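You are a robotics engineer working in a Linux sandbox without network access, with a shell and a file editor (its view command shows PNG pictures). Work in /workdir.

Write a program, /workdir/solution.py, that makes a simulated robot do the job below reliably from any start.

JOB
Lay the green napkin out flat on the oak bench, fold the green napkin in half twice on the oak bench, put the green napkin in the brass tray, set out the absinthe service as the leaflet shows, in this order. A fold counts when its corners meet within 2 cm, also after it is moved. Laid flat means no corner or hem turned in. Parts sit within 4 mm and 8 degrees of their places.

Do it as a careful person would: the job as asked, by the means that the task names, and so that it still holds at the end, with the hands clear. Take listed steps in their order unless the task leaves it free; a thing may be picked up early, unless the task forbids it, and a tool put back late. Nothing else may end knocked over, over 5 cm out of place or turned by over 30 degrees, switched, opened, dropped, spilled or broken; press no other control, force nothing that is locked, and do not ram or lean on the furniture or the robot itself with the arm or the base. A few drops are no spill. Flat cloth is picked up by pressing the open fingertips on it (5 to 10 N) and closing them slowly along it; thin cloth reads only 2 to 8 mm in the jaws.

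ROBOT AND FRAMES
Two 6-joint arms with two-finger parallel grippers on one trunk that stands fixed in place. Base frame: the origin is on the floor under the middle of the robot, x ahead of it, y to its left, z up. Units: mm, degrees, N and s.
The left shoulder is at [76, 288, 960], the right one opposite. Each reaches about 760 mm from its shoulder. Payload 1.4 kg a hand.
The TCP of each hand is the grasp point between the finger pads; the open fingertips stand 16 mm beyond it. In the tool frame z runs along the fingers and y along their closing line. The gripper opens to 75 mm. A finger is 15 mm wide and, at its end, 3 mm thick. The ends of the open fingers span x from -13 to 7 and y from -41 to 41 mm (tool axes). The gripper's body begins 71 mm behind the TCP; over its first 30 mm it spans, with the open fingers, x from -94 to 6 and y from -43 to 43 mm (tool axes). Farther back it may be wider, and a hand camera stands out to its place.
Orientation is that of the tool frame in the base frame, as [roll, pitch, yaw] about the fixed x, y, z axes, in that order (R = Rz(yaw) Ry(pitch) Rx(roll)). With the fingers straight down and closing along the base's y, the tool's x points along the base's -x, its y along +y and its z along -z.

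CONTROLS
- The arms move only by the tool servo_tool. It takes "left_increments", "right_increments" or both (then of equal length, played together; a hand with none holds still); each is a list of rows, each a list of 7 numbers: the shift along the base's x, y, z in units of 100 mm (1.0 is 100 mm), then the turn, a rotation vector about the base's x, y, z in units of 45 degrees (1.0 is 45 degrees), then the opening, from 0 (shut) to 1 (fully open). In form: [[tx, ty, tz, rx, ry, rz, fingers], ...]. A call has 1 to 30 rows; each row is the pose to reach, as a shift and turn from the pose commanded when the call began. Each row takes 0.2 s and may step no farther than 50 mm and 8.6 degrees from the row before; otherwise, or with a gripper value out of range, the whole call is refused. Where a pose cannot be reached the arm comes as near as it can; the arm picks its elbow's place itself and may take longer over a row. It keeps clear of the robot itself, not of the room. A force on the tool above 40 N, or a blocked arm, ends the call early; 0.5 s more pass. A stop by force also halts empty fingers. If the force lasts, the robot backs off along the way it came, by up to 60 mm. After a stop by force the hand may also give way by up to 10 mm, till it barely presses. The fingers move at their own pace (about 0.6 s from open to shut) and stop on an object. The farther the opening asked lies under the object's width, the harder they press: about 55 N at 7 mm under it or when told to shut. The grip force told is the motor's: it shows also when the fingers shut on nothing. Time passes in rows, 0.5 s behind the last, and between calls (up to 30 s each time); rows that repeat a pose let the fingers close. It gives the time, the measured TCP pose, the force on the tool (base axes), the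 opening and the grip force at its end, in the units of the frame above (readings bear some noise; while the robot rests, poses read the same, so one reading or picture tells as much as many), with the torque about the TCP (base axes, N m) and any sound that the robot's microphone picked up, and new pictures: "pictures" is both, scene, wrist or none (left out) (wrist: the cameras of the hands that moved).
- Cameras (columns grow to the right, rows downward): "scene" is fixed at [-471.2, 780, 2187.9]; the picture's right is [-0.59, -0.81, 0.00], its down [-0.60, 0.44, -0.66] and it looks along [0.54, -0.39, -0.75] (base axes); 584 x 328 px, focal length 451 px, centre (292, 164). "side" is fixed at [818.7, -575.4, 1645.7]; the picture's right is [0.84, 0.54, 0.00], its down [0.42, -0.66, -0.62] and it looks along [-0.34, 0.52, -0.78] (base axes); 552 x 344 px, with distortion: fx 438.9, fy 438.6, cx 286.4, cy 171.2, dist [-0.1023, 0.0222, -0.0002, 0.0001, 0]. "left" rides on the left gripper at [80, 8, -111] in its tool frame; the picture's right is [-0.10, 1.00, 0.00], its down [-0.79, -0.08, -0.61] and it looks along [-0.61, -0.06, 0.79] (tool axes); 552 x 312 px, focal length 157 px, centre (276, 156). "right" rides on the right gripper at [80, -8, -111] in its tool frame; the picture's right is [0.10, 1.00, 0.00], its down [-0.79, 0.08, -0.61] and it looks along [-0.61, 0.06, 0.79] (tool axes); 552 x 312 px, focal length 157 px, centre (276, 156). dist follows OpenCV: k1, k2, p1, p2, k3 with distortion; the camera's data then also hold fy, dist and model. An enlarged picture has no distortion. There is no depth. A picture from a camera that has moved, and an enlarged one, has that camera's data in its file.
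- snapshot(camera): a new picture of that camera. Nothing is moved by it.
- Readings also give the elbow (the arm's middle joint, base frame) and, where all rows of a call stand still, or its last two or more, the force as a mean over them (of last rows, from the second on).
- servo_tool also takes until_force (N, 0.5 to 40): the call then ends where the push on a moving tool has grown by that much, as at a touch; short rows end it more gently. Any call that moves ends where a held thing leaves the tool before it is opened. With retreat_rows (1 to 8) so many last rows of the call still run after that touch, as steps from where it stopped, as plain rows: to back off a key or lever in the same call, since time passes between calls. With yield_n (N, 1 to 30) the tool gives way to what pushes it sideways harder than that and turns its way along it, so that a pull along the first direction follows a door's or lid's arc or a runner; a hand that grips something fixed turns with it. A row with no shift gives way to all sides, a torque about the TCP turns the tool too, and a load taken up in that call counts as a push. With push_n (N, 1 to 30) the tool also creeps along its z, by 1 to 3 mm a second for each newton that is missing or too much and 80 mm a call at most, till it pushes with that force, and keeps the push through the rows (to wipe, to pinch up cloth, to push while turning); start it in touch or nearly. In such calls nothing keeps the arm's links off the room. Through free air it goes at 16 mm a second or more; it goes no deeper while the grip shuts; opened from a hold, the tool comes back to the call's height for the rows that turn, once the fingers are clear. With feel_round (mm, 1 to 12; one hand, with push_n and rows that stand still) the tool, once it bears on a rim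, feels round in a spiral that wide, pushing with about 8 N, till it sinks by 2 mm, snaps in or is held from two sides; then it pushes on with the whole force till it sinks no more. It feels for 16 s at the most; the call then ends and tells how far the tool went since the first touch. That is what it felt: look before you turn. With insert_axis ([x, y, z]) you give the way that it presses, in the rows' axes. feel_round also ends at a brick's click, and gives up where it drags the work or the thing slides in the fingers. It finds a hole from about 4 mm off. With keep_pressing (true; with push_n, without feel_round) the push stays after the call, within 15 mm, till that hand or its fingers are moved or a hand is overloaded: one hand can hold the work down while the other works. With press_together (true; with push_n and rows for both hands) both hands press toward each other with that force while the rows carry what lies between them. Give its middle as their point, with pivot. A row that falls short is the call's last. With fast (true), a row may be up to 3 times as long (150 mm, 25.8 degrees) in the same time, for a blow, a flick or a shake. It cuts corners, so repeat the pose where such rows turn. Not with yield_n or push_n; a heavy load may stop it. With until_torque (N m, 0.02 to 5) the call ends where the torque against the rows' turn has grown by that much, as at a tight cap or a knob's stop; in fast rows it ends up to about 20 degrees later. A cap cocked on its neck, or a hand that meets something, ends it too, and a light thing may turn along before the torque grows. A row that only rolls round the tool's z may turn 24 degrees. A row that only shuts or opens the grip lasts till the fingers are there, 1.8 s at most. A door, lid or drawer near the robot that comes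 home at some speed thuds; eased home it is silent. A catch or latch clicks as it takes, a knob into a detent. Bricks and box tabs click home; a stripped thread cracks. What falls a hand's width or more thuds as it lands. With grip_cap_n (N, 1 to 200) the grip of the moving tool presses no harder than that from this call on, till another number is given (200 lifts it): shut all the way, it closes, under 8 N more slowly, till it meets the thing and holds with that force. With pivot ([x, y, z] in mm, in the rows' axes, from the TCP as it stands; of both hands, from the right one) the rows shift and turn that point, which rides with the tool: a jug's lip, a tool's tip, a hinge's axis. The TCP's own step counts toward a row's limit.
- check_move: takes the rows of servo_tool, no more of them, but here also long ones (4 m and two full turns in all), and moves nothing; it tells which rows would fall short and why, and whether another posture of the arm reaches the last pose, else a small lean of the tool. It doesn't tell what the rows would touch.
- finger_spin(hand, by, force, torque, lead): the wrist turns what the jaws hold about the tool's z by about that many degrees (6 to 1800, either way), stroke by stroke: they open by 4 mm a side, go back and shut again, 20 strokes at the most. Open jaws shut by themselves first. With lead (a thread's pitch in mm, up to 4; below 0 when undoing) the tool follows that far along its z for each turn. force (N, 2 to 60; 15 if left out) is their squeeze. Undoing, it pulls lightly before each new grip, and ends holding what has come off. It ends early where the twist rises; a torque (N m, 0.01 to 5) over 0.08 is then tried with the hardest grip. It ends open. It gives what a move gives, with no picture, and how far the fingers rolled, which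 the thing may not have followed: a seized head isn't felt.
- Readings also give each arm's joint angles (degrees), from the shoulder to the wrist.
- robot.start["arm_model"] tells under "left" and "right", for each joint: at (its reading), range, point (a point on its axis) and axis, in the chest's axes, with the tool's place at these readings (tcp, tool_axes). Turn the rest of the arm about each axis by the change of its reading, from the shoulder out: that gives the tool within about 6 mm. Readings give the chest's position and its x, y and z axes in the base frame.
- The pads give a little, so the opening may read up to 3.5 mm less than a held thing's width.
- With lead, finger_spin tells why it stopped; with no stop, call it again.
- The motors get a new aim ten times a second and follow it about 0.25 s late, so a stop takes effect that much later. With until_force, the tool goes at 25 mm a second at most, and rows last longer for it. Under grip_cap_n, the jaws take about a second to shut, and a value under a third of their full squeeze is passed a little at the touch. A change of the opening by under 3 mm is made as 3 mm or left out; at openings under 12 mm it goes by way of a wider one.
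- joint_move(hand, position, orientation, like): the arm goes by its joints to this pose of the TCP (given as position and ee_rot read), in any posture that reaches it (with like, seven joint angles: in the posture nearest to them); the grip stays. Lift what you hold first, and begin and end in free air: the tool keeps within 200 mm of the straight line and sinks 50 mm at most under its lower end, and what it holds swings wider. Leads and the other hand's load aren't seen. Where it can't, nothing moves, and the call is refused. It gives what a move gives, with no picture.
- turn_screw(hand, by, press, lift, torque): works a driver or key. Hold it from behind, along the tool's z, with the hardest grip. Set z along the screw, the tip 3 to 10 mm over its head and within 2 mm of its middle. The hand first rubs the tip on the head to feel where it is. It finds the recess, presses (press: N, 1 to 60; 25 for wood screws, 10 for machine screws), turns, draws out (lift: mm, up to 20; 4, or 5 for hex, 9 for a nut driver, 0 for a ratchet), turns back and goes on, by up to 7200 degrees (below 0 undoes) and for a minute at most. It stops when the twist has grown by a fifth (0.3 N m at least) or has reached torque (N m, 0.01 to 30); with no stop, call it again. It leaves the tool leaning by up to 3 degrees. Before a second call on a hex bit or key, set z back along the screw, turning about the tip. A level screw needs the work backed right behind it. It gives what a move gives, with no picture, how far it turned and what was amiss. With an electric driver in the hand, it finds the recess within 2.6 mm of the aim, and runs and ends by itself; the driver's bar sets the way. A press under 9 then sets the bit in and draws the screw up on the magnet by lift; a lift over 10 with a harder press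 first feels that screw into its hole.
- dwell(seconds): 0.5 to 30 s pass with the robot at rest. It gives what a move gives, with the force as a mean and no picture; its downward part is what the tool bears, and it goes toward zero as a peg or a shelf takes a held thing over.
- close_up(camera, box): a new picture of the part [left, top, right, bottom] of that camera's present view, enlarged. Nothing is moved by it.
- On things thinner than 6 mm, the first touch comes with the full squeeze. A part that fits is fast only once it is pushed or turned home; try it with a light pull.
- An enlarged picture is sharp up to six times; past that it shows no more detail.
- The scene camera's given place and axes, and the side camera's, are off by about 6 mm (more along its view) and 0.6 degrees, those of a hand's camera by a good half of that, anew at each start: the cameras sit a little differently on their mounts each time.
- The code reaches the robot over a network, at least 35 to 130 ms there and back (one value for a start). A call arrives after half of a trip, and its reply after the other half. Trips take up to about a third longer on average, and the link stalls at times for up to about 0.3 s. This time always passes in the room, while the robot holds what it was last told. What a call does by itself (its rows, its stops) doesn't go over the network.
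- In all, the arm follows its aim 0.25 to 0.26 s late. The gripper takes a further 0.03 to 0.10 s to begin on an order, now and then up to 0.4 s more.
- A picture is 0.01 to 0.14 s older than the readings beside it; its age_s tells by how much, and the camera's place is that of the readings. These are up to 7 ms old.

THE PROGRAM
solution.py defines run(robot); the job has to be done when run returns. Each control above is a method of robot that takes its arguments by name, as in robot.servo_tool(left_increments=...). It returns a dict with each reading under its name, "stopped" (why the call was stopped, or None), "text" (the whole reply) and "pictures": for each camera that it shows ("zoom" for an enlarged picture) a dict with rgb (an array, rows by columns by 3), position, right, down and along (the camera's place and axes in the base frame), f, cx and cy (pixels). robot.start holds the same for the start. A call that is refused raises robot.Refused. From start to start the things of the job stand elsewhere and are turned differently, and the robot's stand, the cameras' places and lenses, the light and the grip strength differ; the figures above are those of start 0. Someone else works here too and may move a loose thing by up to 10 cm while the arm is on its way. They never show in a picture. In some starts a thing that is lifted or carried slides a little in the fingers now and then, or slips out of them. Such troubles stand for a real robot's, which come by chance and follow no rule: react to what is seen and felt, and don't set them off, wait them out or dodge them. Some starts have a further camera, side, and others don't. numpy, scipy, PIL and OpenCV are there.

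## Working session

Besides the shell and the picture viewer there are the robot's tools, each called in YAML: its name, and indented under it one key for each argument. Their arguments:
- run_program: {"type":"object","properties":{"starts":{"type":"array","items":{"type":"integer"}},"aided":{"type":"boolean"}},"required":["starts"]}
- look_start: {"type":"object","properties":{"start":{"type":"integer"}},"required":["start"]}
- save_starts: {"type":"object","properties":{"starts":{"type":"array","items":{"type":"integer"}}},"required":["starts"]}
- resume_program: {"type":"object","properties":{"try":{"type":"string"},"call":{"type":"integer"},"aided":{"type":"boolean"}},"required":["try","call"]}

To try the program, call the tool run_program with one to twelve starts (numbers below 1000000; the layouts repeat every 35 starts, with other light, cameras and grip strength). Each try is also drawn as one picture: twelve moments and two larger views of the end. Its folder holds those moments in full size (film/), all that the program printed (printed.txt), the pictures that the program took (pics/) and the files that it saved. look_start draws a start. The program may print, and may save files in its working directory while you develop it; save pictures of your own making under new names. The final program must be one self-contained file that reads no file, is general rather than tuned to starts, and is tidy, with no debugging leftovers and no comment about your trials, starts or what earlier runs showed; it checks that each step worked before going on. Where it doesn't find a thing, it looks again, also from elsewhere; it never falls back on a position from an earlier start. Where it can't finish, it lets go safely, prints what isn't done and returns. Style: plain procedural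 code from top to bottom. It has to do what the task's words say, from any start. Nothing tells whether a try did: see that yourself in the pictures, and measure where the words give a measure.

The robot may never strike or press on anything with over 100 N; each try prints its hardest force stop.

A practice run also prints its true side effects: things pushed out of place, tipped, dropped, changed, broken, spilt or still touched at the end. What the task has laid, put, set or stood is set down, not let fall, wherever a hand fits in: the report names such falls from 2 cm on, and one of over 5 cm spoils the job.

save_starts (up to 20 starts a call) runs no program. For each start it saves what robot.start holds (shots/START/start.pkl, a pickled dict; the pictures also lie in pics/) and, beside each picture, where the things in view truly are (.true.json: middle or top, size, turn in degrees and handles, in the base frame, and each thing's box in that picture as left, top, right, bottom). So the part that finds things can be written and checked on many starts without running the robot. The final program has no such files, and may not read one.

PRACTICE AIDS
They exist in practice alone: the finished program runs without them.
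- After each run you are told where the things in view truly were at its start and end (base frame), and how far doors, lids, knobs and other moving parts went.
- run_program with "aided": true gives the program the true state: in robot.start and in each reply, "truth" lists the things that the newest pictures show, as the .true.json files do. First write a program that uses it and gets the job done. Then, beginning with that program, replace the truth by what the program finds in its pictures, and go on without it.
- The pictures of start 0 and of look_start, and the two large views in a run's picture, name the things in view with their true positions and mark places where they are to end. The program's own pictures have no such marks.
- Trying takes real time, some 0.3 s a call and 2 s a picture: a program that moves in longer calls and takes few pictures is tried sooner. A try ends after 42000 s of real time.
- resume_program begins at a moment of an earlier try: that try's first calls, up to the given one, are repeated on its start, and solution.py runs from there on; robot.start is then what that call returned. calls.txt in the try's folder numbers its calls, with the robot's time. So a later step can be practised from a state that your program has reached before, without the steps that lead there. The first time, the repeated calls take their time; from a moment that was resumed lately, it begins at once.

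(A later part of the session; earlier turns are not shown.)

```bash
cd /workdir/dev; cat src/20_cam.py src/25_see_cloth.py
```

```text
# ---------------------------------------------------------------- cameras

def camera_axes(picture):
    return turn(turn_of(np.stack([picture["right"], picture["down"], picture["along"]], 1)))


def camera_pose(hand, q, mount_error):
    place, axes = forward(hand, q)
    shift, spin = ARM[hand]["mount"]
    return place + (axes @ (shift + mount_error[..., :3])[..., None])[..., 0], axes @ turn(mount_error[..., 3:]) @ spin


def view_of(hand, picture):
    """A picture of a hand's camera, taken at rest, with its true pose."""
    arm, other = ARM[hand], other_hand(hand)
    return update_view(dict(hand=hand, q=true_joints(hand) - arm["offset"], play=np.zeros(6), rgb=picture["rgb"], f=picture["f"],
                            opening=arm["opening"], centre=np.array([picture["cx"], picture["cy"]]) - 0.5, other=balls(other, *tool(other))))


def look(hand, points=None):
    """A picture from a hand, enlarged to just show these points if some are given."""
    robot = JOB["robot"]
    if points is None:
        return view_of(hand, robot.snapshot(camera=hand)["pictures"][hand])
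    f, size = ARM[hand]["lens"]
    place, axes = camera_pose(hand, true_joints(hand), ARM[hand]["mount_error"])
    pixels = project(dict(place=place, axes=axes, f=f, centre=size / 2), points)
    half = np.clip(np.ptp(pixels, axis=0) / 2, size / 12, size / 2)
    middle = np.clip((pixels.min(0) + pixels.max(0)) / 2, half, size - half)
    return view_of(hand, robot.close_up(camera=hand, box=[*(middle - half).tolist(), *(middle + half).tolist()])["pictures"]["zoom"])


def project(view, points):
    local = (np.asarray(points, float) - view["place"]) @ view["axes"]
    return view["centre"] + view["f"] * local[..., :2] / np.maximum(local[..., 2:], 1.0)


def rays(view, pixels):
    flat = (np.asarray(pixels, float) - view["centre"]) / view["f"]
    return unit(np.concatenate([flat, np.ones_like(flat[..., :1])], -1)) @ view["axes"].T


def on_level(view, pixels, z):
    """Where the rays of these pixels meet the level z."""
    ray = rays(view, pixels)
    return view["place"] + ray * (z - view["place"][2]) / np.minimum(ray[..., 2:], -1e-3)


def sample(image, pixels, outside=0):
    """The image's values at pixel places, of any shape."""
    flat = np.clip(pixels, -10, 4000).reshape(-1, 2).astype(np.float32)
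    padded = np.concatenate([flat, np.zeros((-len(flat) % 512, 2), np.float32)]).reshape(-1, 512, 2)
    values = cv2.remap(image, padded, None, cv2.INTER_LINEAR, borderValue=(outside,) * 4)
    return values.reshape(-1, *image.shape[2:])[:len(flat)].reshape(*pixels.shape[:-1], *image.shape[2:])


def hidden(view):
    """The mask of the pixels that the camera's own gripper or the other arm covers."""
    place, axes = view["tool"]
    mask = np.zeros(view["rgb"].shape[:2], np.uint8)
    half = view["opening"] / 2
    solids = [[(x, y, z) for x in (-96, 8) for y in (-50, 50) for z in (-60, -112)],
              [(x, y, z) for x in (-80, -8) for y in (-36, 36) for z in (-100, -160)]]
    for side in (-1, 1):
        solids.append([(x, side * (half + y), z) for xs, ys, z in (((-16, 10), (-3, 6), 19), ((-90, 8), (-3, 30), -55), ((-90, 8), (-3, 30), -72))
                       for x in xs for y in ys])
    for solid in solids:
        pixels = np.clip(project(view, place + np.array(solid, float) @ axes.T), -3000, 3000)
        cv2.fillConvexPoly(mask, cv2.convexHull(pixels.round().astype(np.int32)), 1)
    for ball in view.get("other", []):
        ray = ball[:3] - view["place"]
        if ray @ view["axes"][:, 2] > ball[3]:
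            rim = ball[:3] + 1.1 * ball[3] * unit(np.cross(ray, along(np.arange(0, 360, 30)) @ view["axes"].T))
            cv2.fillConvexPoly(mask, np.clip(project(view, rim), -3000, 3000).round().astype(np.int32), 1)
    return mask > 0


# ---------------------------------------------------------------- calibration

CALIBRATION_POSES = [(12, 24, 78, 78, 60, 31), (10, 2, 105, 62, 58, 25), (-7, -7, 97, 81, 58, -30), (10, 24, 87, 45, 60, -95),
                     (-9, -7, 83, 80, 60, -110), (28, -34, 108, 63, 89, -99), (42, -13, 132, 52, 118, -98), (30, 24, 82, 76, 115, -60),
                     (38, 3, 101, 60, 120, 29), (28, 40, 62, 70, 115, 45), (-15, 35, 70, 80, 60, 108), (9, -9, 125, 40, 70, 72)]


def level_grid(low, high, cell, z):
    """Points of a level, indexed [x, y]."""
    x, y = np.meshgrid(np.arange(low[0], high[0], cell), np.arange(low[1], high[1], cell), indexing="ij")
    return np.stack([x, y, np.full_like(x, z)], -1)


def seen(view, points):
    """Which of these points lie in the picture, and not behind the hand."""
    if "clear" not in view:
        view["clear"] = (~hidden(view)).astype(np.uint8) * 255
    return (sample(view["clear"], project(view, points)) > 250) & ((points - view["place"]) @ view["axes"][:, 2] > 10)


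def blur(image, sigma, weight=None):
    if weight is None:
        return cv2.GaussianBlur(image.astype(np.float32), (0, 0), sigma)
    total = np.maximum(blur(weight, sigma), 1e-4)
    if image.ndim == 3:
        weight, total = weight[..., None], total[..., None]
    return blur(image * weight, sigma) / total


def grain(view, grid):
    """The bench as seen from straight above with only its fine pattern left, and where that holds."""
    colour = sample(view["rgb"].astype(np.float32), project(view, grid))
    valid = seen(view, grid) & (length(grid - view["place"]) < 2.6 * (view["place"][2] - BENCH))
    light = np.log(colour.sum(2) + 30)
    fine = blur(light, 0.9, valid) - blur(light, 6, valid)
    return fine / np.sqrt(blur(fine ** 2, 8, valid) + 0.006 ** 2) * valid, ndimage.binary_erosion(valid, iterations=5)


def match_features(views, grid):
    """Points that two views share, found from far off: the views' numbers and the points in each."""
    sift, found, pairs = cv2.SIFT_create(nfeatures=1500, contrastThreshold=0.03, edgeThreshold=20), [], []
    for view in views:
        fine, valid = grain(view, grid)
        image = np.clip(128 + 45 * fine, 0, 255).astype(np.uint8)
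        points = list({point.pt: point for point in sift.detect(image, valid.astype(np.uint8)) if point.size > 3}.values())
        for point in points:
            point.angle = 0
        points, marks = sift.compute(image, points)
        found.append((sample(grid.astype(np.float32), np.array([point.pt for point in points])), np.sqrt(marks / marks.sum(1, keepdims=True)))
                     if len(points) > 1 else None)
    for i, j in zip(*np.triu_indices(len(views), 1)):
        if found[i] is None or found[j] is None:
            continue
        likeness = found[i][1] @ found[j][1].T * (cdist(found[i][0], found[j][0]) < 110)
        best = likeness.argmax(1)
        second, top = np.partition(likeness, -2, axis=1)[:, -2:].T
        good = (1 - top < 0.7 * (1 - second)) & (top > 0.85) & (likeness.argmax(0)[best] == np.arange(len(best)))
        one, other = found[i][0][good], found[j][0][best[good]]
        if len(one) >= 10:
            _, agree = cv2.estimateAffine2D(one[:, :2].copy(), other[:, :2].copy(), ransacReprojThreshold=5)
            if agree is not None and agree.sum() >= 8:
                pairs += [(i, j, *a, *b) for a, b in zip(one[agree[:, 0] > 0], other[agree[:, 0] > 0])]
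    return np.array(pairs).reshape(-1, 8)


def pose_equations(views, points, sightings, noise, relief):
    """The normal equations for small shifts and turns of the views, and how the points follow their solution.

    A sighting is a point's number, a view's number, the place at which it was seen and a 2 x 2 weight.
    Most points lie within `relief` of the bench.
    """
    point, shot, seen_at, weights = sightings
    place = np.array([view["place"] for view in views])[shot]

    def misses(change):
        ray, start = (seen_at - place) @ turn(change[3:]).T, place + change[:3]
        return np.einsum("nij,nj->ni", weights, (start + ray / ray[:, 2:] * (points[point, 2:] - start[:, 2:]) - points[point])[:, :2])

    miss, share = misses(np.zeros(6)), min(0.6, 60 / len(point) ** 0.5)
    trust = share * noise / (noise ** 2 + (miss ** 2).sum(1))[:, None, None]
    by_view = np.stack([(misses(change) - miss) / 0.01 for change in 0.01 * np.eye(6)] + [miss], 2) * trust
    slant = (seen_at - place)[:, :2] / (seen_at - place)[:, 2:]
    by_point = weights @ np.concatenate([np.tile(-np.eye(2), (len(point), 1, 1)), slant[:, :, None]], 2) * trust
    own, mixed = np.tile(1e-6 * np.eye(3), (len(points), 1, 1)), by_point.transpose(0, 2, 1) @ by_view
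    np.add.at(own, point, by_point.transpose(0, 2, 1) @ by_point)
    shared, normal = np.zeros((len(points), 3, 6 * len(views) + 1)), np.zeros((6 * len(views) + 1,) * 2)
    for k in range(len(views)):
        columns, mine = np.r_[6 * k:6 * k + 6, -1], shot == k
        normal[np.ix_(columns, columns)] += np.einsum("nij,nik->jk", by_view[mine], by_view[mine])
        shared[np.ix_(point[mine], range(3), columns)] += mixed[mine]
    height = points[:, 2] - BENCH
    pull = (share * relief / (relief ** 2 + height ** 2)) ** 2
    own[:, 2, 2] += pull
    shared[:, 2, -1] += pull * height
    following = np.linalg.inv(own) @ shared
    return (normal - shared.reshape(-1, len(normal)).T @ following.reshape(-1, len(normal)))[:-1], following, length(miss)


def fit_arms(views, points, sight, noise, relief):
    """One step of fitting joint offsets, camera mounts and the points to the sightings. Returns their misses."""
    normal, following, misses = pose_equations(views, points, sight, noise, relief)
    effect = np.zeros((6 * len(views), 24 + 6 * len(views)))
    for k, view in enumerate(views):
        arm, first = ARM[view["hand"]], 12 * list(SIDE).index(view["hand"])
        places, axes = camera_pose(view["hand"], view["q"] + view["play"] + arm["offset"] + 0.01 * np.eye(12, 6),
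                                   arm["mount_error"] + 0.01 * np.eye(12, 6, -6))
        slope = np.c_[places - view["place"], turn_of(axes @ view["axes"].T)].T / 0.01
        effect[6 * k:6 * k + 6, np.r_[first:first + 12, 24 + 6 * k:30 + 6 * k]] = np.c_[slope, slope[:, :6]]
    x = np.concatenate([np.r_[ARM[hand]["offset"], ARM[hand]["mount_error"]] for hand in SIDE] + [view["play"] for view in views])
    spread = np.r_[np.tile([1.0] * 3 + [2.0] * 3 + [3.0] * 3 + [0.25] * 3, 2), [0.05] * 6 * len(views)]
    step = -np.linalg.solve(effect.T @ normal[:, :-1] @ effect + np.diag(spread ** -2), effect.T @ normal[:, -1] + x / spread ** 2)
    points -= np.clip(following @ np.r_[effect @ step, 1], -4 * noise, 4 * noise)
    parts = (x + step).reshape(-1, 6)
    for k, hand in enumerate(SIDE):
        ARM[hand]["offset"], ARM[hand]["mount_error"] = parts[2 * k:2 * k + 2]
    for view, view["play"] in zip(views, parts[4:]):
        update_view(view)
    return misses


def match_patches(views, points, cell, size=17):
    """Sightings of the level patches round these points: where each view shows the pattern that they have in common."""
    square = level_grid([-cell * (size - 1) / 2] * 2, [cell * size / 2] * 2, cell, 0)
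    patches, valid = np.zeros((len(views), len(points), size, size), np.float32), np.zeros((len(views), len(points)), bool)
    for k, view in enumerate(views):
        near = length(points - view["place"]) < 2.3 * (view["place"][2] - BENCH)
        valid[k] = near & seen(view, points[:, None, None] + 1.3 * square[::size // 2, ::size // 2]).all((1, 2))
        light, coarse = np.log(view["rgb"].sum(2) + 30.0), cell * view["f"] / (view["place"][2] - BENCH)
        fine = blur(light, 0.5 * coarse) - blur(light, 3.5 * coarse, view["clear"] / 255)
        if valid[k].any():
            patches[k, valid[k]] = sample(fine, project(view, points[valid[k], None, None] + square))
    patches -= patches.mean((2, 3), keepdims=True)
    patches /= patches.std((2, 3), keepdims=True) + 0.002
    common = patches.sum(0) / np.maximum(valid.sum(0), 1)[:, None, None]
    shot, point = np.nonzero(valid & (valid.sum(0) > 3))
    own, others = patches[shot, point], common[point] + (common[point] - patches[shot, point]) / (valid.sum(0)[point, None, None] - 1)
    own_slope, slope = (np.stack(np.gradient(part, cell, axis=(1, 2)), 1).reshape(len(point), 2, -1) for part in (own, others))
    strength, axes = np.linalg.eigh((lambda m: m + m.transpose(0, 2, 1))(own_slope @ slope.transpose(0, 2, 1)) / 2 / size ** 2)
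    strength, change = np.maximum(strength, 1e-6), (common[point] - own).reshape(len(point), -1)
    shift = np.einsum("nij,nj->ni", axes, np.einsum("nji,njk,nk->ni", axes, slope, change) / size ** 2 / (strength + 0.002 / cell ** 2))
    left_over = (change - np.einsum("ni,nik->nk", shift, slope)).var(1)
    good = (left_over < 0.45) & (length(shift) < 2.5 * cell)
    weights = np.sqrt(strength / (strength + (0.1 * left_over[:, None] + 0.01) / cell ** 2))[:, :, None] * axes.transpose(0, 2, 1)
    return point[good], shot[good], (points[point] + np.c_[shift, 0 * point])[good], weights[good]


def fit_calibration(views):
    """Returns the share of the sightings of the bench that agree within a millimetre."""
    grid = level_grid((130, -520), (950, 760), 2.0, BENCH)
    for noises in ([30, 20, 12, 8, 5, 3, 3], [5, 3, 2]):
        pairs = match_features(views, grid)
        pairs = pairs[::1 + len(pairs) // 3000]
        if len(pairs) < 40:
            return 0
        points, shots = (pairs[:, 2:5] + pairs[:, 5:]) / 2, pairs[:, :2].T.ravel().astype(int)
        pixels = np.array([project(views[k], point) for k, point in zip(shots, np.r_[pairs[:, 2:5], pairs[:, 5:]])])
        for noise in noises:
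            seen_at = np.zeros((len(shots), 3))
            for k, view in enumerate(views):
                seen_at[shots == k] = on_level(view, pixels[shots == k], BENCH)
            fit_arms(views, points, (np.tile(np.arange(len(pairs)), 2), shots, seen_at, np.tile(np.eye(2), (len(shots), 1, 1))), noise, 20)
    points = grid[::15, ::15].reshape(-1, 3).copy()
    for cell in (4, 4, 3, 3, 2, 2, 2, 1.5, 1.5, 1.5):
        misses = fit_arms(views, points, match_patches(views, points, cell), cell / 3, cell / 2)
    return (misses < 1).mean()


def update_view(view):
    """Gives a view the pose that the present calibration tells."""
    arm = ARM[view["hand"]]
    q = view["q"] + view["play"] + arm["offset"]
    view["tool"], (view["place"], view["axes"]) = forward(view["hand"], q), camera_pose(view["hand"], q, arm["mount_error"])
    return view


def calibrate():
    """Looks round with both hands and finds how their true poses differ from the readings."""
    views = []
    for right, left in zip(CALIBRATION_POSES, np.roll(CALIBRATION_POSES, -6, axis=0)):
        swing({"right": forward("right", right), "left": forward("left", left)}, grip=FULL_OPENING)
        views += [look(hand) for hand in SIDE]
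    fit = fit_calibration(views)
    for hand in SIDE:
        ARM[hand]["aim"] = tool(hand)
    return views, fit




# ---------------------------------------------------------------- seeing cloth

NAPKIN = 370.0


def greenness(view):
    colour = blur(view["rgb"], 0.7) + 6
    return np.log(colour[..., 1] / colour[..., 0])


def signed_distance(mask):
    inside, outside = (cv2.distanceTransform(part.astype(np.uint8), cv2.DIST_L2, 5) for part in (mask, ~mask))
    return np.where(mask, inside - 0.5, 0.5 - outside)


def outline(views, low=(150, -260), high=(800, 560)):
    """The napkin's outline on the bench, a point to a millimetre, counter-clockwise, and how far the views disagree there.

    Where an edge lies flat they agree; where it is not seen twice the disagreement counts as large.
    """
    grid = level_grid(low, high, 1.0, BENCH + 1)
    green = np.array([ndimage.binary_fill_holes(sample(greenness(view), project(view, grid)) > JOB["bench hue"] + 0.33) for view in views])
    visible = np.array([seen(view, grid) for view in views])
    mask = ndimage.binary_opening((green | ~visible).all(0) & visible.any(0), iterations=2)
    contours, _ = cv2.findContours(mask.astype(np.uint8), cv2.RETR_EXTERNAL, cv2.CHAIN_APPROX_NONE)
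    if not contours or max(map(cv2.contourArea, contours)) < 1500:
        return None
    cells = max(contours, key=cv2.contourArea)[:, 0, ::-1]
    cells = cells[::-1] if cv2.contourArea(cells.astype(np.int32), True) < 0 else cells
    points = ndimage.gaussian_filter1d(grid[tuple(cells.T)], 1.5, axis=0, mode="wrap")
    beyond = np.array([signed_distance(g | ~v)[tuple(cells.T)] for g, v in zip(green, visible)])
    counts = np.array([signed_distance(v)[tuple(cells.T)] for v in visible]) > beyond + 2
    gaps = np.where(counts.sum(0) > 1, np.where(counts, beyond, 0).max(0), 30)
    way = np.r_[0, np.cumsum(length(np.diff(points, axis=0)))]
    table = np.stack([np.interp(np.arange(way[-1]), way, column) for column in np.c_[points, gaps].T], 1)
    return table[:, :3], table[:, 3]


def area(points):
    return cv2.contourArea(points[:, :2].astype(np.float32))


def fit_line(points):
    """The middle of these points, their direction from first to last, and how far they stray from that line."""
    middle = points.mean(0)
    way = np.linalg.svd(points - middle, full_matrices=False)[2][0]
    return middle, way * np.sign(way @ (points[-1] - points[0])), np.cross(way, points - middle)[:, 2].std()


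def crossing(one, other):
    (a, u), (b, v) = one[:2], other[:2]
    return a + u * np.cross(b - a, v)[2] / np.cross(u, v)[2]


def flat_corners(shape):
    """The right-angled corners of an outline, the flattest first.

    Each has its tip, the heading of its bisector, the lengths for which its hems run straight and flat, and a fault that is small for a true corner.
    """
    points, gaps = shape
    count = len(points)
    before, after = unit(points - np.roll(points, 25, 0)), unit(np.roll(points, -25, 0) - points)
    bend = np.degrees(np.arctan2(np.cross(before, after)[:, 2], (before * after).sum(1)))
    corners = []
    for k in np.nonzero((bend > 45) & (bend == ndimage.maximum_filter1d(bend, 51, mode="wrap")))[0]:
        sides = [(k + way * np.arange(min(300, count // 2))) % count for way in (1, -1)]
        lines = [fit_line(points[side[10:60]]) for side in sides]
        angle = np.degrees(np.arccos(lines[0][1] @ lines[1][1]))
        if not 50 < angle < 130:
            continue
        tip = crossing(*lines)
        runs = [np.argmax(np.r_[(abs(np.cross(line[1], points[side] - line[0])[:, 2]) > 4 + 0.08 * np.arange(len(side)))[20:] | (gaps[side] > 12)[20:], True]) + 20
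                for side, line in zip(sides, lines)]
        raised = [np.median(gaps[side[:60]]) for side in sides]
        fault = abs(angle - 90) / 8 + max(raised) / 2.5 + (lines[0][2] + lines[1][2]) / 2 + length(points[k] - tip) / 8 + max(0, 80 - min(runs)) / 20
        corners.append(dict(tip=tip, inward=heading(lines[0][1] + lines[1][1]), runs=runs, fault=fault, angle=angle, raised=raised))
    return sorted(corners, key=lambda corner: corner["fault"])


def four_corners(shape):
    """The corners of an outline that is nearly a rectangle, counter-clockwise."""
    box = cv2.boxPoints(cv2.minAreaRect(shape[0][:, :2].astype(np.float32)))
    tips = [corner["tip"] for corner in flat_corners(shape)]
    corners = np.array([at_height(point, BENCH + 1) for point in (box if cv2.contourArea(box, True) > 0 else box[::-1])])
    return np.array([min([tip for tip in tips if length(tip - corner) < 35] or [corner], key=lambda tip: length(tip - corner)) for corner in corners])


def edge_distance(view, point, way, asides, near, far):
    """How far from a point the cloth's straight edge lies that way, judged on lines so far to its left; NaN if it is not seen."""
    steps = np.arange(near, far, 0.5)
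    points = at_height(point, BENCH + 1) + np.asarray(asides)[:, None, None] * np.cross(Z, way) + steps[:, None] * way
    green, visible = sample(greenness(view), project(view, points)) > JOB["bench hue"] + 0.33, seen(view, points)
    edges = ndimage.binary_erosion(visible, np.ones((1, 9)))[:, 1:] & green[:, :-1] & ~ndimage.binary_closing(green, np.ones((1, 7)))[:, 1:]
    found = edges.any(1)
    if found.sum() < 4:
        return np.nan
    return theilslopes(steps[edges.argmax(1)][found], np.asarray(asides)[found], method="joint")[1]
```

```bash
cd /workdir/dev; cat src/30_cloth.py src/35_fold.py; cat devlog.py; cat mk.sh; cat t22.py
```

```text
# ---------------------------------------------------------------- handling cloth

def stances(plans):
    """Tool axes for each hand, with level fingertips, and their cost.

    A plan is the place on the bench, the headings allowed for the closing line, the best one first, the least lean,
    and a place that the hand is to get to later with the turn about the upright that it will have made there.
    """
    options = {}
    for hand, (place, lines, least, later, spin) in plans.items():
        choices = [(touching(place, axes, 0), axes, abs(lean) / 2 + abs(wrap(line - lines[0], 180)))
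                   for line in lines for quarter in (90, -90) for lean in range(-42, 43, 6) if abs(lean) >= least
                   for axes in [pointing(line + quarter, lean)]]
        costs = np.array([cost + strain(hand, *pose, alone=len(plans) > 1) + max(0, abs(yaw_of(hand, pose) + spin - heading(later - SHOULDER[hand])) - 105)
                          for *pose, cost in choices])
        best = np.argsort(costs)[:30]
        options[hand] = [choices[k][1] for k in best], costs[best], np.array([balls(hand, *choices[k][:2]) for k in best])
    if len(options) == 1:
        return {hand: axes[0] for hand, (axes, _, _) in options.items()}, min(costs)
    (one, one_cost, a), (other, other_cost, b) = options.values()
    a, b = a[:, None, :, None], b[None, :, None]
    room = (length(a[..., :3] - b[..., :3]) - a[..., 3] - b[..., 3]).min((2, 3))
    costs = one_cost[:, None] + other_cost + 3 * np.maximum(0, 15 - room)
    i, j = np.unravel_index(costs.argmin(), costs.shape)
    return dict(zip(options, (one[i], other[j]))), costs[i, j]


def touching(place, axes, opening):
    """The tool's place at which its fingertips, their middle over `place`, meet the bench."""
    tips = np.array([[x, y, 16] for x in (-9, 5) for y in (-opening / 2, opening / 2)]) @ axes.T
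    return at_height(place - tips[tips[:, 2] < tips[:, 2].min() + 4].mean(0) * [1, 1, 0], BENCH - tips[:, 2].min())


def set_down(poses, force):
    """Lowers the fingertips from over these poses onto the bench, anew where they land aside, and presses them on it."""
    aims, astray = {hand: place for hand, (place, _) in poses.items()}, list(poses)
    for _ in range(3):
        glide({hand: (aims[hand] + 15 * Z, poses[hand][1]) for hand in astray}, free=False)
        raise_by(astray, -12, 5, free=False)
        misses = {hand: (tool(hand)[0] - poses[hand][0]) * [1, 1, 0] for hand in astray}
        print('   land', misses)
        astray = [hand for hand, miss in misses.items() if abs(miss @ poses[hand][1][:, 1]) > 2]
        if not astray:
            break
        for hand in astray:
            aims[hand] = aims[hand] - 0.7 * misses[hand]
    raise_by(poses, -3, push=-force * Z, free=False)


def work_fingers(ways, opening):
    """Slowly opens or shuts the pressed fingers, while each hand goes its way along the bench. The last 13 mm go in one step."""
    goals = {hand: (ARM[hand]["aim"][0] + way, ARM[hand]["aim"][1]) for hand, way in ways.items()}
    for _ in range(3):
        count = 1 + int(max(abs(ARM[hand]["opening"] - opening) for hand in ways) / 5)
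        paths = {hand: [joints(hand, *pose) for pose in line(ARM[hand]["aim"], goals[hand], 35, count)] for hand in ways}
        grips = {hand: np.linspace(ARM[hand]["grip"], opening, count + 1)[1:] for hand in ways}
        reply = send({hand: orders_for(hand, path) for hand, path in paths.items()},
                     {hand: np.where(grip < 13, 13 * (opening > 0), grip) for hand, grip in grips.items()})
        if not reply["stopped"]:
            break
    for hand in ways:
        ARM[hand]["aim"] = goals[hand]


def gather(poses, force):
    """Presses the open fingertips on the cloth at these poses, draws it up between them, and grips it once they are off the bench."""
    set_down(poses, force)
    work_fingers({hand: 0 * Z for hand in poses}, 15)
    raise_by(poses, 2, push=0 * Z, free=False)
    raise_by(poses, 2, free=False)
    for cap in (6, 20, 200):
        set_fingers(list(poses), 0, grip_cap_n=cap)
    raise_by(poses, 8, free=False)


def pinch(grips, width=50, force=2.5):
    """Pinches up the cloth with one hand or both. A grip is the place between the open fingertips and the tool's axes."""
    poses = {hand: (touching(place, axes, width), axes) for hand, (place, axes) in grips.items()}
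    travel({hand: (place + 100 * Z, axes) for hand, (place, axes) in poses.items()}, grip=width)
    for extra in (0, 2):
        gather(poses, force + extra)
        poses = {hand: pose for hand, pose in poses.items() if not holds(hand)}
        if not poses:
            break
        set_fingers(list(poses), width)
    raise_by(grips, 20, free=False)
    return not poses


def fingertips(hand):
    place, axes = tool(hand)
    return place + axes @ [-2, 0, 16]


def span():
    return length(tool("left")[0] - tool("right")[0])


def holds(hand):
    return 0.5 < ARM[hand]["opening"] < 20 and JOB["reply"][hand + "_gripper_force"] > 20


def course(start, stops):
    """The hands' poses on the way through stops, each giving every hand a place and the axes wished for, and the highest cost on it."""
    wished, poses, worst = start, [start], 0
    for stop in stops:
        count = max(1 + int(max(length(stop[hand][0] - wished[hand][0]) / 80, length(turn_of(stop[hand][1] @ wished[hand][1].T)) / 30)) for hand in stop)
        for wishes in zip(*(line(wished[hand], stop[hand], 0, count) for hand in stop)):
            found, cost = easiest(dict(zip(stop, wishes)), poses[-1])
            poses, worst = poses + [found], max(worst, cost)
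        wished = stop
    return poses, worst


def carry(stops, step=30):
    """Takes the hands together through stops, each giving every hand a place and the axes wished for."""
    poses, cost = course({hand: ARM[hand]["aim"] for hand in stops[0]}, stops)
    print('   carry cost', round(cost, 1))
    paths = {hand: [] for hand in stops[0]}
    for start, end in zip(poses, poses[1:]):
        count = max(len(line(start[hand], end[hand], step)) for hand in paths)
        for hand in paths:
            paths[hand] += line(start[hand], end[hand], step, count)
    return follow(paths, free=False)


def facing(hand, way):
    """Upright axes at which the finger on the side of the cloth's body stands towards this heading, as far as the wrist turns."""
    return pointing(np.clip(yaw_of(hand) + wrap(way - 90 * ARM[hand]["inner"] - yaw_of(hand)), -120, 120))


def pair(x, z, apart, way=90):
    """A stop for both hands side by side over the lane, the cloth's body turned so far from straight ahead towards the other hand."""
    return {hand: (np.array([x, JOB["lane"] + side * apart / 2, z]), facing(hand, -side * way)) for hand, side in SIDE.items()}


def stretch(x, z, apart, most=500):
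    """Draws the hands apart till the cloth is taut between them. Returns its length there."""
    for apart in np.arange(apart + 25, most + 25, 25):
        carry([pair(x, z, apart, 70)])
        print('   stretch', round(apart), round(span()), ARM['left']['opening'], ARM['right']['opening'])
        if apart - span() > 10:
            break
    return span()


def take_corners(corners, along_hem=None):
    """Pinches the cloth a little inside flat corners, so that their tips are not creased. Tells whether all are held."""
    spots, plans = {}, {}
    for hand, corner in corners.items():
        if along_hem:
            inward = corner["inward"] + 45 * np.sign(wrap(-90 * SIDE[hand] - corner["inward"]))
            spots[hand] = corner["tip"] + 46 * along(inward) + 17 * along(2 * corner["inward"] - inward), inward
        else:
            spots[hand] = corner["tip"] + 44 * along(corner["inward"]), corner["inward"]
        place, inward = spots[hand]
        plans[hand] = place, inward + np.array([0, -10, 10]), 0, np.array([400, JOB["lane"] + 150 * SIDE[hand], 0]), wrap(-45 * SIDE[hand] - inward)
    axes, cost = stances(plans)
    print('   take', round(cost), *[desc(h, at_height(spots[h][0], 751), axes[h]) for h in axes])
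    for hand, (place, inward) in spots.items():
        ARM[hand]["inner"] = np.sign(axes[hand][:, 1] @ along(inward))
    return pinch({hand: (place, axes[hand]) for hand, (place, _) in spots.items()})


def let_go(places, width=66):
    """Sets the held cloth down at these places and strokes the pinched ridges out flat with the opening fingers."""
    inward = {hand: heading(ARM[hand]["inner"] * ARM[hand]["aim"][1][:, 1]) for hand in places}
    poses = {}
    for hand, place in places.items():
        options = [pointing(inward[hand] - 90 * ARM[hand]["inner"] + spin, lean) for spin in (0, -15, 15, -30, 30) for lean in range(-36, 37, 6)]
        axes = min(options, key=lambda axes: strain(hand, at_height(place, BENCH + 16), axes) + length(turn_of(axes @ ARM[hand]["aim"][1].T)) / 2)
        poses[hand] = touching(place, axes, 0), axes
    glide({hand: (place + 22 * Z, axes) for hand, (place, axes) in poses.items()}, 20, free=False)
    set_down(poses, 4)
    work_fingers({hand: -ARM[hand]["inner"] * axes[:, 1] * width / 2 for hand, (_, axes) in poses.items()}, width)
    raise_by(places, 2, push=0 * Z, free=False)
    raise_by(places, 90)


def survey(middle, half=200):
    """The napkin's outline, each quarter of this square seen from two sides."""
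    views = []
    for hand, side in SIDE.items():
        stand_back(other_hand(hand))
        for ahead in (-1, 1) if half > 170 else (0,):
            views += inspect(hand, square_round(middle + np.array([ahead, side, 0]) * half / 2 * abs(ahead), half * (1 - 0.35 * abs(ahead))), 2, 25, 350)
    return outline(views)


# ---------------------------------------------------------------- folding

def crease_ends(corners, crease, inside):
    """The spots for both hands, a little inside the middles of the two edges that a crease of about this heading joins."""
    middles = (corners + np.roll(corners, 1, 0)) / 2
    first = np.argmax((middles - corners.mean(0)) @ along(crease) / length(middles - corners.mean(0)))
    way = unit(middles[first] - middles[first - 2])
    return {"left": middles[first] - inside["left"] * way, "right": middles[first - 2] + inside["right"] * way}


def plan_fold(spots, width, lean, middle, crease, back):
    """The axes for the pinches of a fold, the stops of the hands after them, and the cost.

    The cloth is pinched at `spots`, hung up, and laid with its middle at `middle`, its crease along the heading `crease`
    and its free edges towards `back` (1 for the far side, -1 for the near one).
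    """
    across, start = spots["left"] - spots["right"], (spots["left"] + spots["right"]) / 2
    width += 22
    hanging, swivel, trail = (NAPKIN - width) / 2, wrap(crease - heading(across)), back * along(crease - 90)
    end = middle - trail * (NAPKIN / 4 - width / 2)
    axes, cost = stances({hand: (spots[hand], [heading(across) + 90], lean[hand], end + side * length(across) / 2 * along(crease), swivel)
                          for hand, side in SIDE.items()})
    stops = [{hand: (at_height(place + side * length(across) / 2 * along(crease + (share - 1) * swivel), BENCH + 16 + height),
                     turn(tilt * np.cross(trail, Z)) @ turn(share * swivel * Z) @ axes[hand]) for hand, side in SIDE.items()}
             for place, height, share, tilt in [(start, hanging + 45, 0, 0), (end + 1.15 * hanging * trail, hanging + 35, 1, 0),
                                                (end + 0.9 * hanging * trail, hanging - 20, 1, 10), (end + 0.1 * hanging * trail, 20, 1, 30), (end, 12, 1, 30)]]
    return axes, stops, cost


def centred(hand, spot, inward, inside):
    """The spot, put right by what this hand's camera shows: midway between the cloth's ends and so far inside its edge."""
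    view, ahead, asides = look(hand), np.cross(Z, inward), np.arange(40, 130, 4)
    reach = [edge_distance(view, spot, way * ahead, -way * asides, 100, 240) for way in (1, -1)]
    edge = edge_distance(view, spot, -inward, np.r_[-asides, asides], -25, 50)
    print('   centred', hand, np.round(reach, 1), round(edge, 1))
    return spot + np.nan_to_num(reach[0] - reach[1]) / 2 * ahead + np.nan_to_num(inside - edge) * inward


def sharpen(hand, place, axes):
    """Presses a crease flat round this place on it."""
    for opening in (14, 44, 74):
        pose = touching(place, axes, opening), axes
        glide({hand: (pose[0] + 30 * Z, axes)}, grip=opening)
        glide({hand: (pose[0] + 2 * Z, axes)}, 6, free=False)
        raise_by([hand], -2, push=-8 * Z, free=False)
        raise_by([hand], 2, push=0 * Z, free=False)
        raise_by([hand], 28, free=False)


def fold(corners, line, layers, middle, crease, back):
    """Folds the cloth by lifting it on its middle line of about that heading and laying it over. Tells whether both hands had hold of it."""
    inside, width, force = dict(left=16, right=16), (44, 50)[layers - 1], (5, 9)[layers - 1]
    spots = crease_ends(corners, line, inside)
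    axes, stops, cost = plan_fold(spots, width, dict(left=0, right=0), middle, crease, back)
    print('   fold', round(cost), *[desc(h, at_height(spots[h], 751), axes[h]) for h in axes])
    across = unit(spots["left"] - spots["right"])
    travel({hand: (touching(spots[hand], axes[hand], width) + 70 * Z, axes[hand]) for hand in SIDE}, grip=width)
    spots = {hand: centred(hand, spots[hand], -side * across, inside[hand]) for hand, side in SIDE.items()}
    if layers == 2:
        sharpen("right", spots["right"] - 9 * across, axes["right"]); look('right', near('right', 60)); nap('sharp')
        glide({"right": (touching(spots["right"], axes["right"], width) + 70 * Z, axes["right"])}, grip=width); mark('sharp')
        spots = {hand: centred(hand, spots[hand], -side * across, inside[hand]) for hand, side in SIDE.items()}
    t0 = nap('before')
    for opening in (33, width):
        set_fingers(list(SIDE), opening)
        gather({hand: (touching(spots[hand], axes[hand], opening), axes[hand]) for hand in SIDE}, force)
        t = nap('pinched'); mark('pinched'); print('   moved', ((t - t0) @ np.cross(across, Z)).round(), [ARM[h]['opening'] for h in SIDE])
        for h in SIDE: look(h, near(h, 50))
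    if not all(map(holds, SIDE)):
        return False
    carry(stops[:2], 20); nap('hang'); mark('hang')
    carry(stops[2:], 20); nap('down'); mark('down')
    shift({hand: 6 * Z for hand in SIDE}, grip=54, free=False)
    shift({hand: 35 * Z - 40 * back * along(crease - 90) for hand in SIDE}, 12, free=False)
    raise_by(SIDE, 80)
    return True
import pickle, time
class Logged:
    """dev only: records every call"""
    def __init__(self, robot):
        self._r = robot; self.start = robot.start; self.Refused = robot.Refused; self.log = [('start', {}, {k: v for k, v in robot.start.items() if k != 'pictures'}, {c: {a: b for a, b in p.items() if a != 'rgb'} for c, p in robot.start['pictures'].items()})]
        self.truth = {t['name']: t for t in robot.start.get('truth', [])}
        self.n = 0
    def __getattr__(self, name):
        def call(**kw):
            r = getattr(self._r, name)(**kw)
            self.n += 1
            self.truth.update({t['name']: t for t in r.get('truth', [])})
            if r.get('stopped') or 'out of reach' in r.get('text', ''):
                print('!! call', self.n, r.get('stopped'), [x for x in r['text'].split('\n') if 'out of reach' in x])
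            self.log.append((name, kw, {k: v for k, v in r.items() if k != 'pictures'}, {c: {a: b for a, b in p.items() if a != 'rgb'} for c, p in r.get('pictures', {}).items()}))
            self.log[-1][2]['orders'] = {h: (a['order'], a['push'], a['aim']) for h, a in ARM.items()}
            return r
        return call
VIEWS = []
_view_of = view_of
def view_of(hand, picture):
    v = _view_of(hand, picture); v['n'] = JOB['robot'].n; v['way'] = ARM[hand]['way']
    VIEWS.append({**{k: x for k, x in v.items() if k != 'rgb'}, 'raw': {a: b for a, b in picture.items() if a != 'rgb'}})
    return v
STATES = {}; T0 = time.time()
def mark(tag):
    import copy
    STATES[JOB['robot'].n] = (tag, copy.deepcopy(ARM), copy.deepcopy({k: v for k, v in JOB.items() if k not in ('robot', 'reply')}))
    print(f"== mark {tag} call {JOB['robot'].n} t={JOB['reply'].get('t')} real {time.time() - T0:.0f}")
def restore(robot, run, n):
    import glob
    d = pickle.load(open(glob.glob(f'/workdir/runs/{run}')[0] + '/log.pkl', 'rb'))
    tag, arm, job = d['states'][n]
    ARM.update(arm); JOB.update(job); JOB['robot'] = robot; JOB['reply'] = d['reply'][n] if n in d.get('reply', {}) else robot.start; robot.n = n
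    for a in ARM.values(): a.setdefault('lens', (156.8, np.array([552, 312])))
def dump():
    pickle.dump(dict(log=JOB['robot'].log, views=VIEWS, arm=ARM, states=STATES), open('log.pkl', 'wb'))
def show(hand, tag=''):
    p, R = tool(hand); a = ARM[hand]; r = JOB['reply']
    print(f"{tag} #{JOB['robot'].n} t={r['t']} {hand} p={p.round(1)} miss={(p - a['aim'][0]).round(1)} r={length(turn_of(R @ a['aim'][1].T)):.1f} F={r[hand + '_force']} open={r[hand + '_opening']} gf={r[hand + '_gripper_force']}")
def nap(tag='', cam='side'):
    JOB['robot'].snapshot(camera=cam); t = JOB['robot'].truth['green napkin']
    print(tag, f"#{JOB['robot'].n}", np.array(t['own_corners']).astype(int).tolist(), t['lies_open'], t['top_z'])
    return np.array(t['own_corners'])
np.set_printoptions(precision=2, suppress=True, linewidth=160)
def run(robot):
    robot = Logged(robot); JOB['robot'] = robot
    try:
        main(robot)
    finally:
        dump()
def out(h, p, lean, yaw=None):
    o = heading(np.array(p) - SHOULDER[h]); return (np.array(p, float), pointing(o if yaw is None else yaw, lean, o))
def top(h='left', box=((230, -120), (680, 260))):
    swing({h: (np.array([330, 130 * SIDE[h], 990.]), pointing(-15 * SIDE[h], -8))})
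    return look(h)
def near(h, r=55):
    p, R = tool(h); return p + np.array([[x, y, 20] for x in (-r * .7, r * .7) for y in (-r, r)]) @ R.T
def mine(p):
    p = np.array(p, float); return p + np.radians(1.5) * np.cross(Z, p - [150, -70, 0])
def park(*hs): swing({h: out(h, (300, 300 * SIDE[h], 980), 5) for h in hs})
def unpinch(hand, place, force=4, width=60):
    axes = ARM[hand]['aim'][1]
    p = touching(place, axes, 0)
    move(hand, p + 15 * Z, free=False)
    move(hand, p + 2 * Z, step=5, free=False)
    if force: move(hand, p, push=-force * Z, free=False)
    set_fingers(hand, width, rows=10)
    lift([hand])
def corners(c):
    print('   sides', length(c - np.roll(c, 1, 0)).round(), 'diag', length(c[:2] - c[2:]).round(), 'h', c[:, 2] - 736)
def desc(h, p, R): return f"{h} lean {np.degrees(np.arccos(-R[2,2])):.0f} body->{heading(-R[:,2]):.0f} cam->{heading(R[:,0]):.0f} q={joints(h,p,R).round()}"
POSTS0 = [(250, -170, 32, 834), (414, -181, 30, 856), (400, -279, 18, 824)] + [(519 + (y + 259) * -.01, y + 9, 45, 790) for y in (-185, -235, -285, -335)]

_outline = outline
def outline(views, *a, **k):
    sh = _outline(views, *a, **k); low, high, cell = (170, -180), (720, 400), 1.5
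    g = level_grid(low, high, cell, BENCH + 1)
    im = sum(np.clip(sample(v['rgb'], project(v, g)) * 1.2, 0, 255) * seen(v, g)[..., None] for v in views) / np.maximum(sum(seen(v, g) * 1. for v in views), 1)[..., None]
    im = im.astype(np.uint8)[::-1, ::-1].copy(); px = lambda p: (int((high[1] - p[1]) / cell), int((high[0] - p[0]) / cell)); tag = f"#{JOB['robot'].n}"
    if sh is not None:
        for p, gp in zip(*sh): cv2.circle(im, px(p), 0, (0, 0, 255) if gp < 3 else (0, 255, 255) if gp < 6 else (255, 255, 0) if gp < 12 else (255, 0, 0), -1)
        for c in flat_corners(sh):
            cv2.line(im, px(c['tip']), px(c['tip'] + 30 * along(c['inward'])), (255, 255, 255), 1); cv2.putText(im, f"{c['fault']:.1f}", px(c['tip']), 0, .45, (255, 255, 255), 1)
        tag += f' area {area(sh[0]) / 370 ** 2:.2f}'
    t = JOB['robot'].truth.get('green napkin')
    if t:
        for k, c in enumerate(t['own_corners']): cv2.circle(im, px(mine(c) if JOB.get('mine') else c), 3, (255, 0, 255), 1); cv2.putText(im, f"{k}:{c[2] - 736:.0f}", np.add(px(c), (5, 14)), 0, .4, (255, 0, 255), 1)
    cv2.putText(im, tag, (3, 14), 0, .45, (255, 255, 0), 1); cv2.imwrite(f"o{JOB['robot'].n:04d}.png", im[..., ::-1])
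    return sh
def variant():
    """dev only: pops the next variant from a queue file"""
    import fcntl
    with open('/workdir/dev/queue.txt', 'r+') as f:
        fcntl.flock(f, fcntl.LOCK_EX); lines = f.read().strip().split('\n'); f.seek(0); f.truncate(); f.write('\n'.join(lines[1:]))
    print('VARIANT', lines[0], time.strftime('%H:%M:%S')); return eval('dict(' + lines[0] + ')')
def spread(t): return f"spread {cdist(t, t).max():.0f} horiz {cdist(t[:, :2], t[:, :2]).max():.0f}"
#!/bin/bash
# dev build: src/*.py + devlog.py + main(robot) from stdin -> solution.py ; also lib.py for offline use
cd /workdir/dev; cat src/*.py > lib.py; cat lib.py devlog.py - > /workdir/solution.py; python3 -m py_compile /workdir/solution.py
from t20 import *
def lay2(spots, axes, hanging, end, crease, tilt):
    across, start = spots["left"] - spots["right"], (spots["left"] + spots["right"]) / 2
    swivel, trail = wrap(crease - heading(across)), along(crease - 90)
    return [{hand: (at_height(place + side * length(across) / 2 * along(crease + (share - 1) * swivel), BENCH + 16 + height),
                     turn(t * np.cross(trail, Z)) @ turn(share * swivel * Z) @ axes[hand]) for hand, side in SIDE.items()}
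             for place, height, share, t in [(start, 70, 0.5, 0), (start, hanging + 30, 1, 10), (end + 1.45 * hanging * trail, hanging + 15, 1, 20),
                                             (end + 0.9 * hanging * trail, hanging - 20, 1, 25), (end + 0.4 * hanging * trail, hanging / 2, 1, tilt), (end + 15 * trail, 20, 1, tilt), (end, 12, 1, tilt)]]
if __name__=='__main__':
  for c1 in (150,158):
    for mid in ((415,130),):
      mid=np.array([*mid,736.]); hd=c1-90; spots={'left':mid+82*along(hd),'right':mid-84*along(hd)}
      for rl in (12,28):
        axes=dict(left=pointing(hd,-37),right=pointing(hd,rl)); start={h:(touching(spots[h],axes[h],0),axes[h]) for h in SIDE}
        for crease,end in ((75,(400,100)),(85,(400,100)),(85,(370,100))):
            stops=lay2(spots,axes,135,np.array([*end,0.]),crease,25); poses,worst=course(start,stops)
            dev=max(length(turn_of(p['left'][1]@pointing(crease,-37).T))*0+0 for p in poses)
            print(c1,rl,crease,end,[round(strain(h,*start[h],True)) for h in SIDE],round(clearance(start)),'worst',round(worst,1),'J3',min(joints('left',*p['left'])[2] for p in poses).round(),min(clearance(p) for p in poses).round())
```

```bash
cd /workdir/runs; ls | tail -12; ls 066_start0 | head -20; for r in 066 069; do echo ---- $r; sed -n '/^def spread/,$p' ${r}_start0/solution.py 2>/dev/null | head -90; done; grep -n "def main" -A40 066_start0/solution.py | head -60; cat ../dev/m_tmp.py
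```

```text
060_start0
061_start0
062_start0
063_start0
064_start0
065_start0
066_start0
067_start0
068_start0
069_start0
070_start0
071_start0
calls.txt
film
film.png
log.pkl
o0227.png
pics
printed.txt
solution.py
---- 066
---- 069
def spread(t): return f"spread {cdist(t, t).max():.0f} horiz {cdist(t[:, :2], t[:, :2]).max():.0f}"
def lay_stops(spots, axes, hanging, end, crease, back, tilt):
    across, start = spots["left"] - spots["right"], (spots["left"] + spots["right"]) / 2
    swivel, trail = wrap(crease - heading(across)), back * along(crease - 90)
    return [{hand: (at_height(place + side * length(across) / 2 * along(crease + (share - 1) * swivel), BENCH + 16 + height),
                     turn(t * np.cross(trail, Z)) @ turn(share * swivel * Z) @ axes[hand]) for hand, side in SIDE.items()}
             for place, height, share, t in [(start, hanging + 40, 1, 0), (end + 220 * trail, hanging + 30, 1, 20), (end + 210 * trail, hanging + 10, 1, 20),
                                             (end + 135 * trail, hanging - 22, 1, 25), (end + 60 * trail, hanging - 75, 1, tilt), (end + 20 * trail, 30, 1, tilt), (end, 20, 1, tilt)]]
def twist(hand, place, to, spin):
    axes, _ = stances({hand: (place, [heading(place - SHOULDER[hand]) + 90 - spin / 2], 0, to, spin)}); axes = axes[hand]
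    pose = touching(place, axes, 75), axes
    travel({hand: (pose[0] + 80 * Z, axes)}, grip=75); set_down({hand: pose}, 5)
    glide({hand: (touching(to, turn(spin * Z) @ axes, 75), turn(spin * Z) @ axes)}, 12, free=False)
    raise_by([hand], 2, push=0 * Z, free=False); raise_by([hand], 80)
def fold2(V):
    c = four_corners(JOB['shape']); inside = dict(left=V['il'], right=V['ir']); width = V['w']
    spots = crease_ends(c, 90, inside); across = unit(spots["left"] - spots["right"]); hd = heading(across)
    axes = dict(left=pointing(hd, -V['lean']), right=pointing(hd, V['rlean']))
    print(*[desc(h, at_height(spots[h], 751), axes[h]) for h in axes], clearance({h: (touching(spots[h], axes[h], width), axes[h]) for h in SIDE}))
    travel({hand: (touching(spots[hand], axes[hand], width) + 70 * Z, axes[hand]) for hand in SIDE}, grip=width)
    spots = {hand: centred(hand, spots[hand], -side * across, inside[hand]) for hand, side in SIDE.items()}
    if V.get('sharpen'):
        sharpen("right", spots["right"], axes["right"])
        glide({"right": (touching(spots["right"], axes["right"], width) + 70 * Z, axes["right"])}, grip=width); mark('sharp')
        spots = {hand: centred(hand, spots[hand], -side * across, inside[hand]) for hand, side in SIDE.items()}
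    t0 = nap('before')
    def report(tag):
        t = nap(tag); mark(tag); print('   moved', ((t - t0) @ np.cross(across, Z)).round(), ((t - t0) @ across).round(), [ARM[h]['opening'] for h in SIDE])
        for h in SIDE: look(h, near(h, 60))
    poses = {hand: (touching(spots[hand], axes[hand], width), axes[hand]) for hand in SIDE}
    if V.get('pre'):
        set_down(poses, V['f']); work_fingers({hand: 0 * Z for hand in poses}, V['pre']); raise_by(poses, 2, push=0 * Z, free=False); raise_by(poses, 6, free=False)
        set_fingers(list(SIDE), width); report('pre')
    gather(poses, V['f']); report('pinched')
    crease = 90; stops = lay_stops(spots, axes, V.get('hang', 158), np.array([335, 110, 0.]), crease, 1, V['tilt'])
    carry(stops[:2], 20); nap('hang'); mark('hang')
    for h in SIDE: look(h, near(h, 60))
    carry(stops[2:], 15); print(spread(nap('down'))); mark('down')
    set_fingers(list(SIDE), 40)
    shift({hand: 30 * Z + 45 * side * along(crease) for hand, side in SIDE.items()}, 12, free=False)
    raise_by(SIDE, 60); print(spread(nap('quarter'))); mark('quarter')
    for h in SIDE: look(h)
def main(robot):
    restore(robot, '066_start0', 227); V = variant()
    c = four_corners(JOB['shape']); mid = c.mean(0); sp = crease_ends(c, 48, dict(left=0, right=0)); spin = 88 - heading(sp['left'] - sp['right'])
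    stand_back('right'); twist('left', mid - 30 * along(48), np.array([420, 85, 736.]), spin); corners(nap('twisted'))
    JOB['shape'] = survey(np.array([420, 115, 736.]), 170); mark('strip')
    fold2(V)
1222:def main(robot):
1223-    restore(robot, '048_start0', 166)
1224-    c = np.array([k['tip'] if isinstance(k, dict) else k for k in JOB['cs']]); c = c[np.argsort([heading(p - c.mean(0)) for p in c])]
1225-    mid = np.array([410, 118, 736.])
1226-    assert fold(c, 90, 1, mid, 138, 1)
1227-    corners(nap('strip')); JOB['shape'] = survey(mid, 200); mark('strip')
1228-    mid = np.array([410, 70, 736.])
1229-    assert fold(four_corners(JOB['shape']), 48, 2, mid, 85, 1)
1230-    corners(nap('quarter')); mark('quarter')
def main(robot):
    restore(robot, '067_start0', 272); V = variant(); h = 'right'
    print(spread(nap('start'))); print(desc(h, *tool(h)), tool(h)[0])
    set_fingers('left', 40); shift({'left': np.array([-10, 40, 30.])}, 12, free=False); shift({'left': np.array([0, 60, 80.])}); stand_back('left'); print(spread(nap('left gone')))
    p0, R0 = ARM[h]['aim']; n = R0[:, 1] * np.sign(R0[0, 1]); d = along(40); side = np.cross(Z, d)
    def axes(yaw, lean, tilt): return turn(tilt * np.cross(along(yaw), Z) * 1) @ pointing(yaw + 90, lean)
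    print(heading(R0[:, 0]), heading(axes(-5, 30, 0)[:, 0]), length(turn_of(R0 @ axes(-5, 30, 40).T)), length(turn_of(R0 @ axes(-5, 30, -40).T)))
    sg = 1 if length(turn_of(R0 @ axes(-5, 30, 40).T)) < length(turn_of(R0 @ axes(-5, 30, -40).T)) else -1
    end = np.array([300, -20, 0.]); H = 235
    carry([{h: (at_height(p0 + 60 * d, 870), axes(15, 10, 20 * sg))}, {h: (at_height(p0 + 170 * d, 751 + H + 30), axes(40, V['lean'], 0))}], 20)
    print(spread(nap('hang'))); robot.snapshot(camera='scene'); mark('hang')
    if V.get('shake'):
        for k in range(3): shift({h: 25 * Z}, 50, free=False, rest=0); shift({h: -25 * Z}, 50, free=False, rest=0)
        print(spread(nap('shaken')))
    carry([{h: (at_height(end + r * d, 751 + z), axes(40, V['lean'], t * sg))} for r, z, t in [(290, H + 25, 20), (280, H + 5, 20), (170, H - 40, 25), (70, H - 130, 35), (20, 30, 40), (0, 10, 40)]], 18)
    print(spread(nap('down'))); mark('down')
    set_fingers(h, 40); shift({h: 30 * Z - 30 * d}, 12, free=False); raise_by([h], 80); print(spread(nap('after'))); look(h)
```

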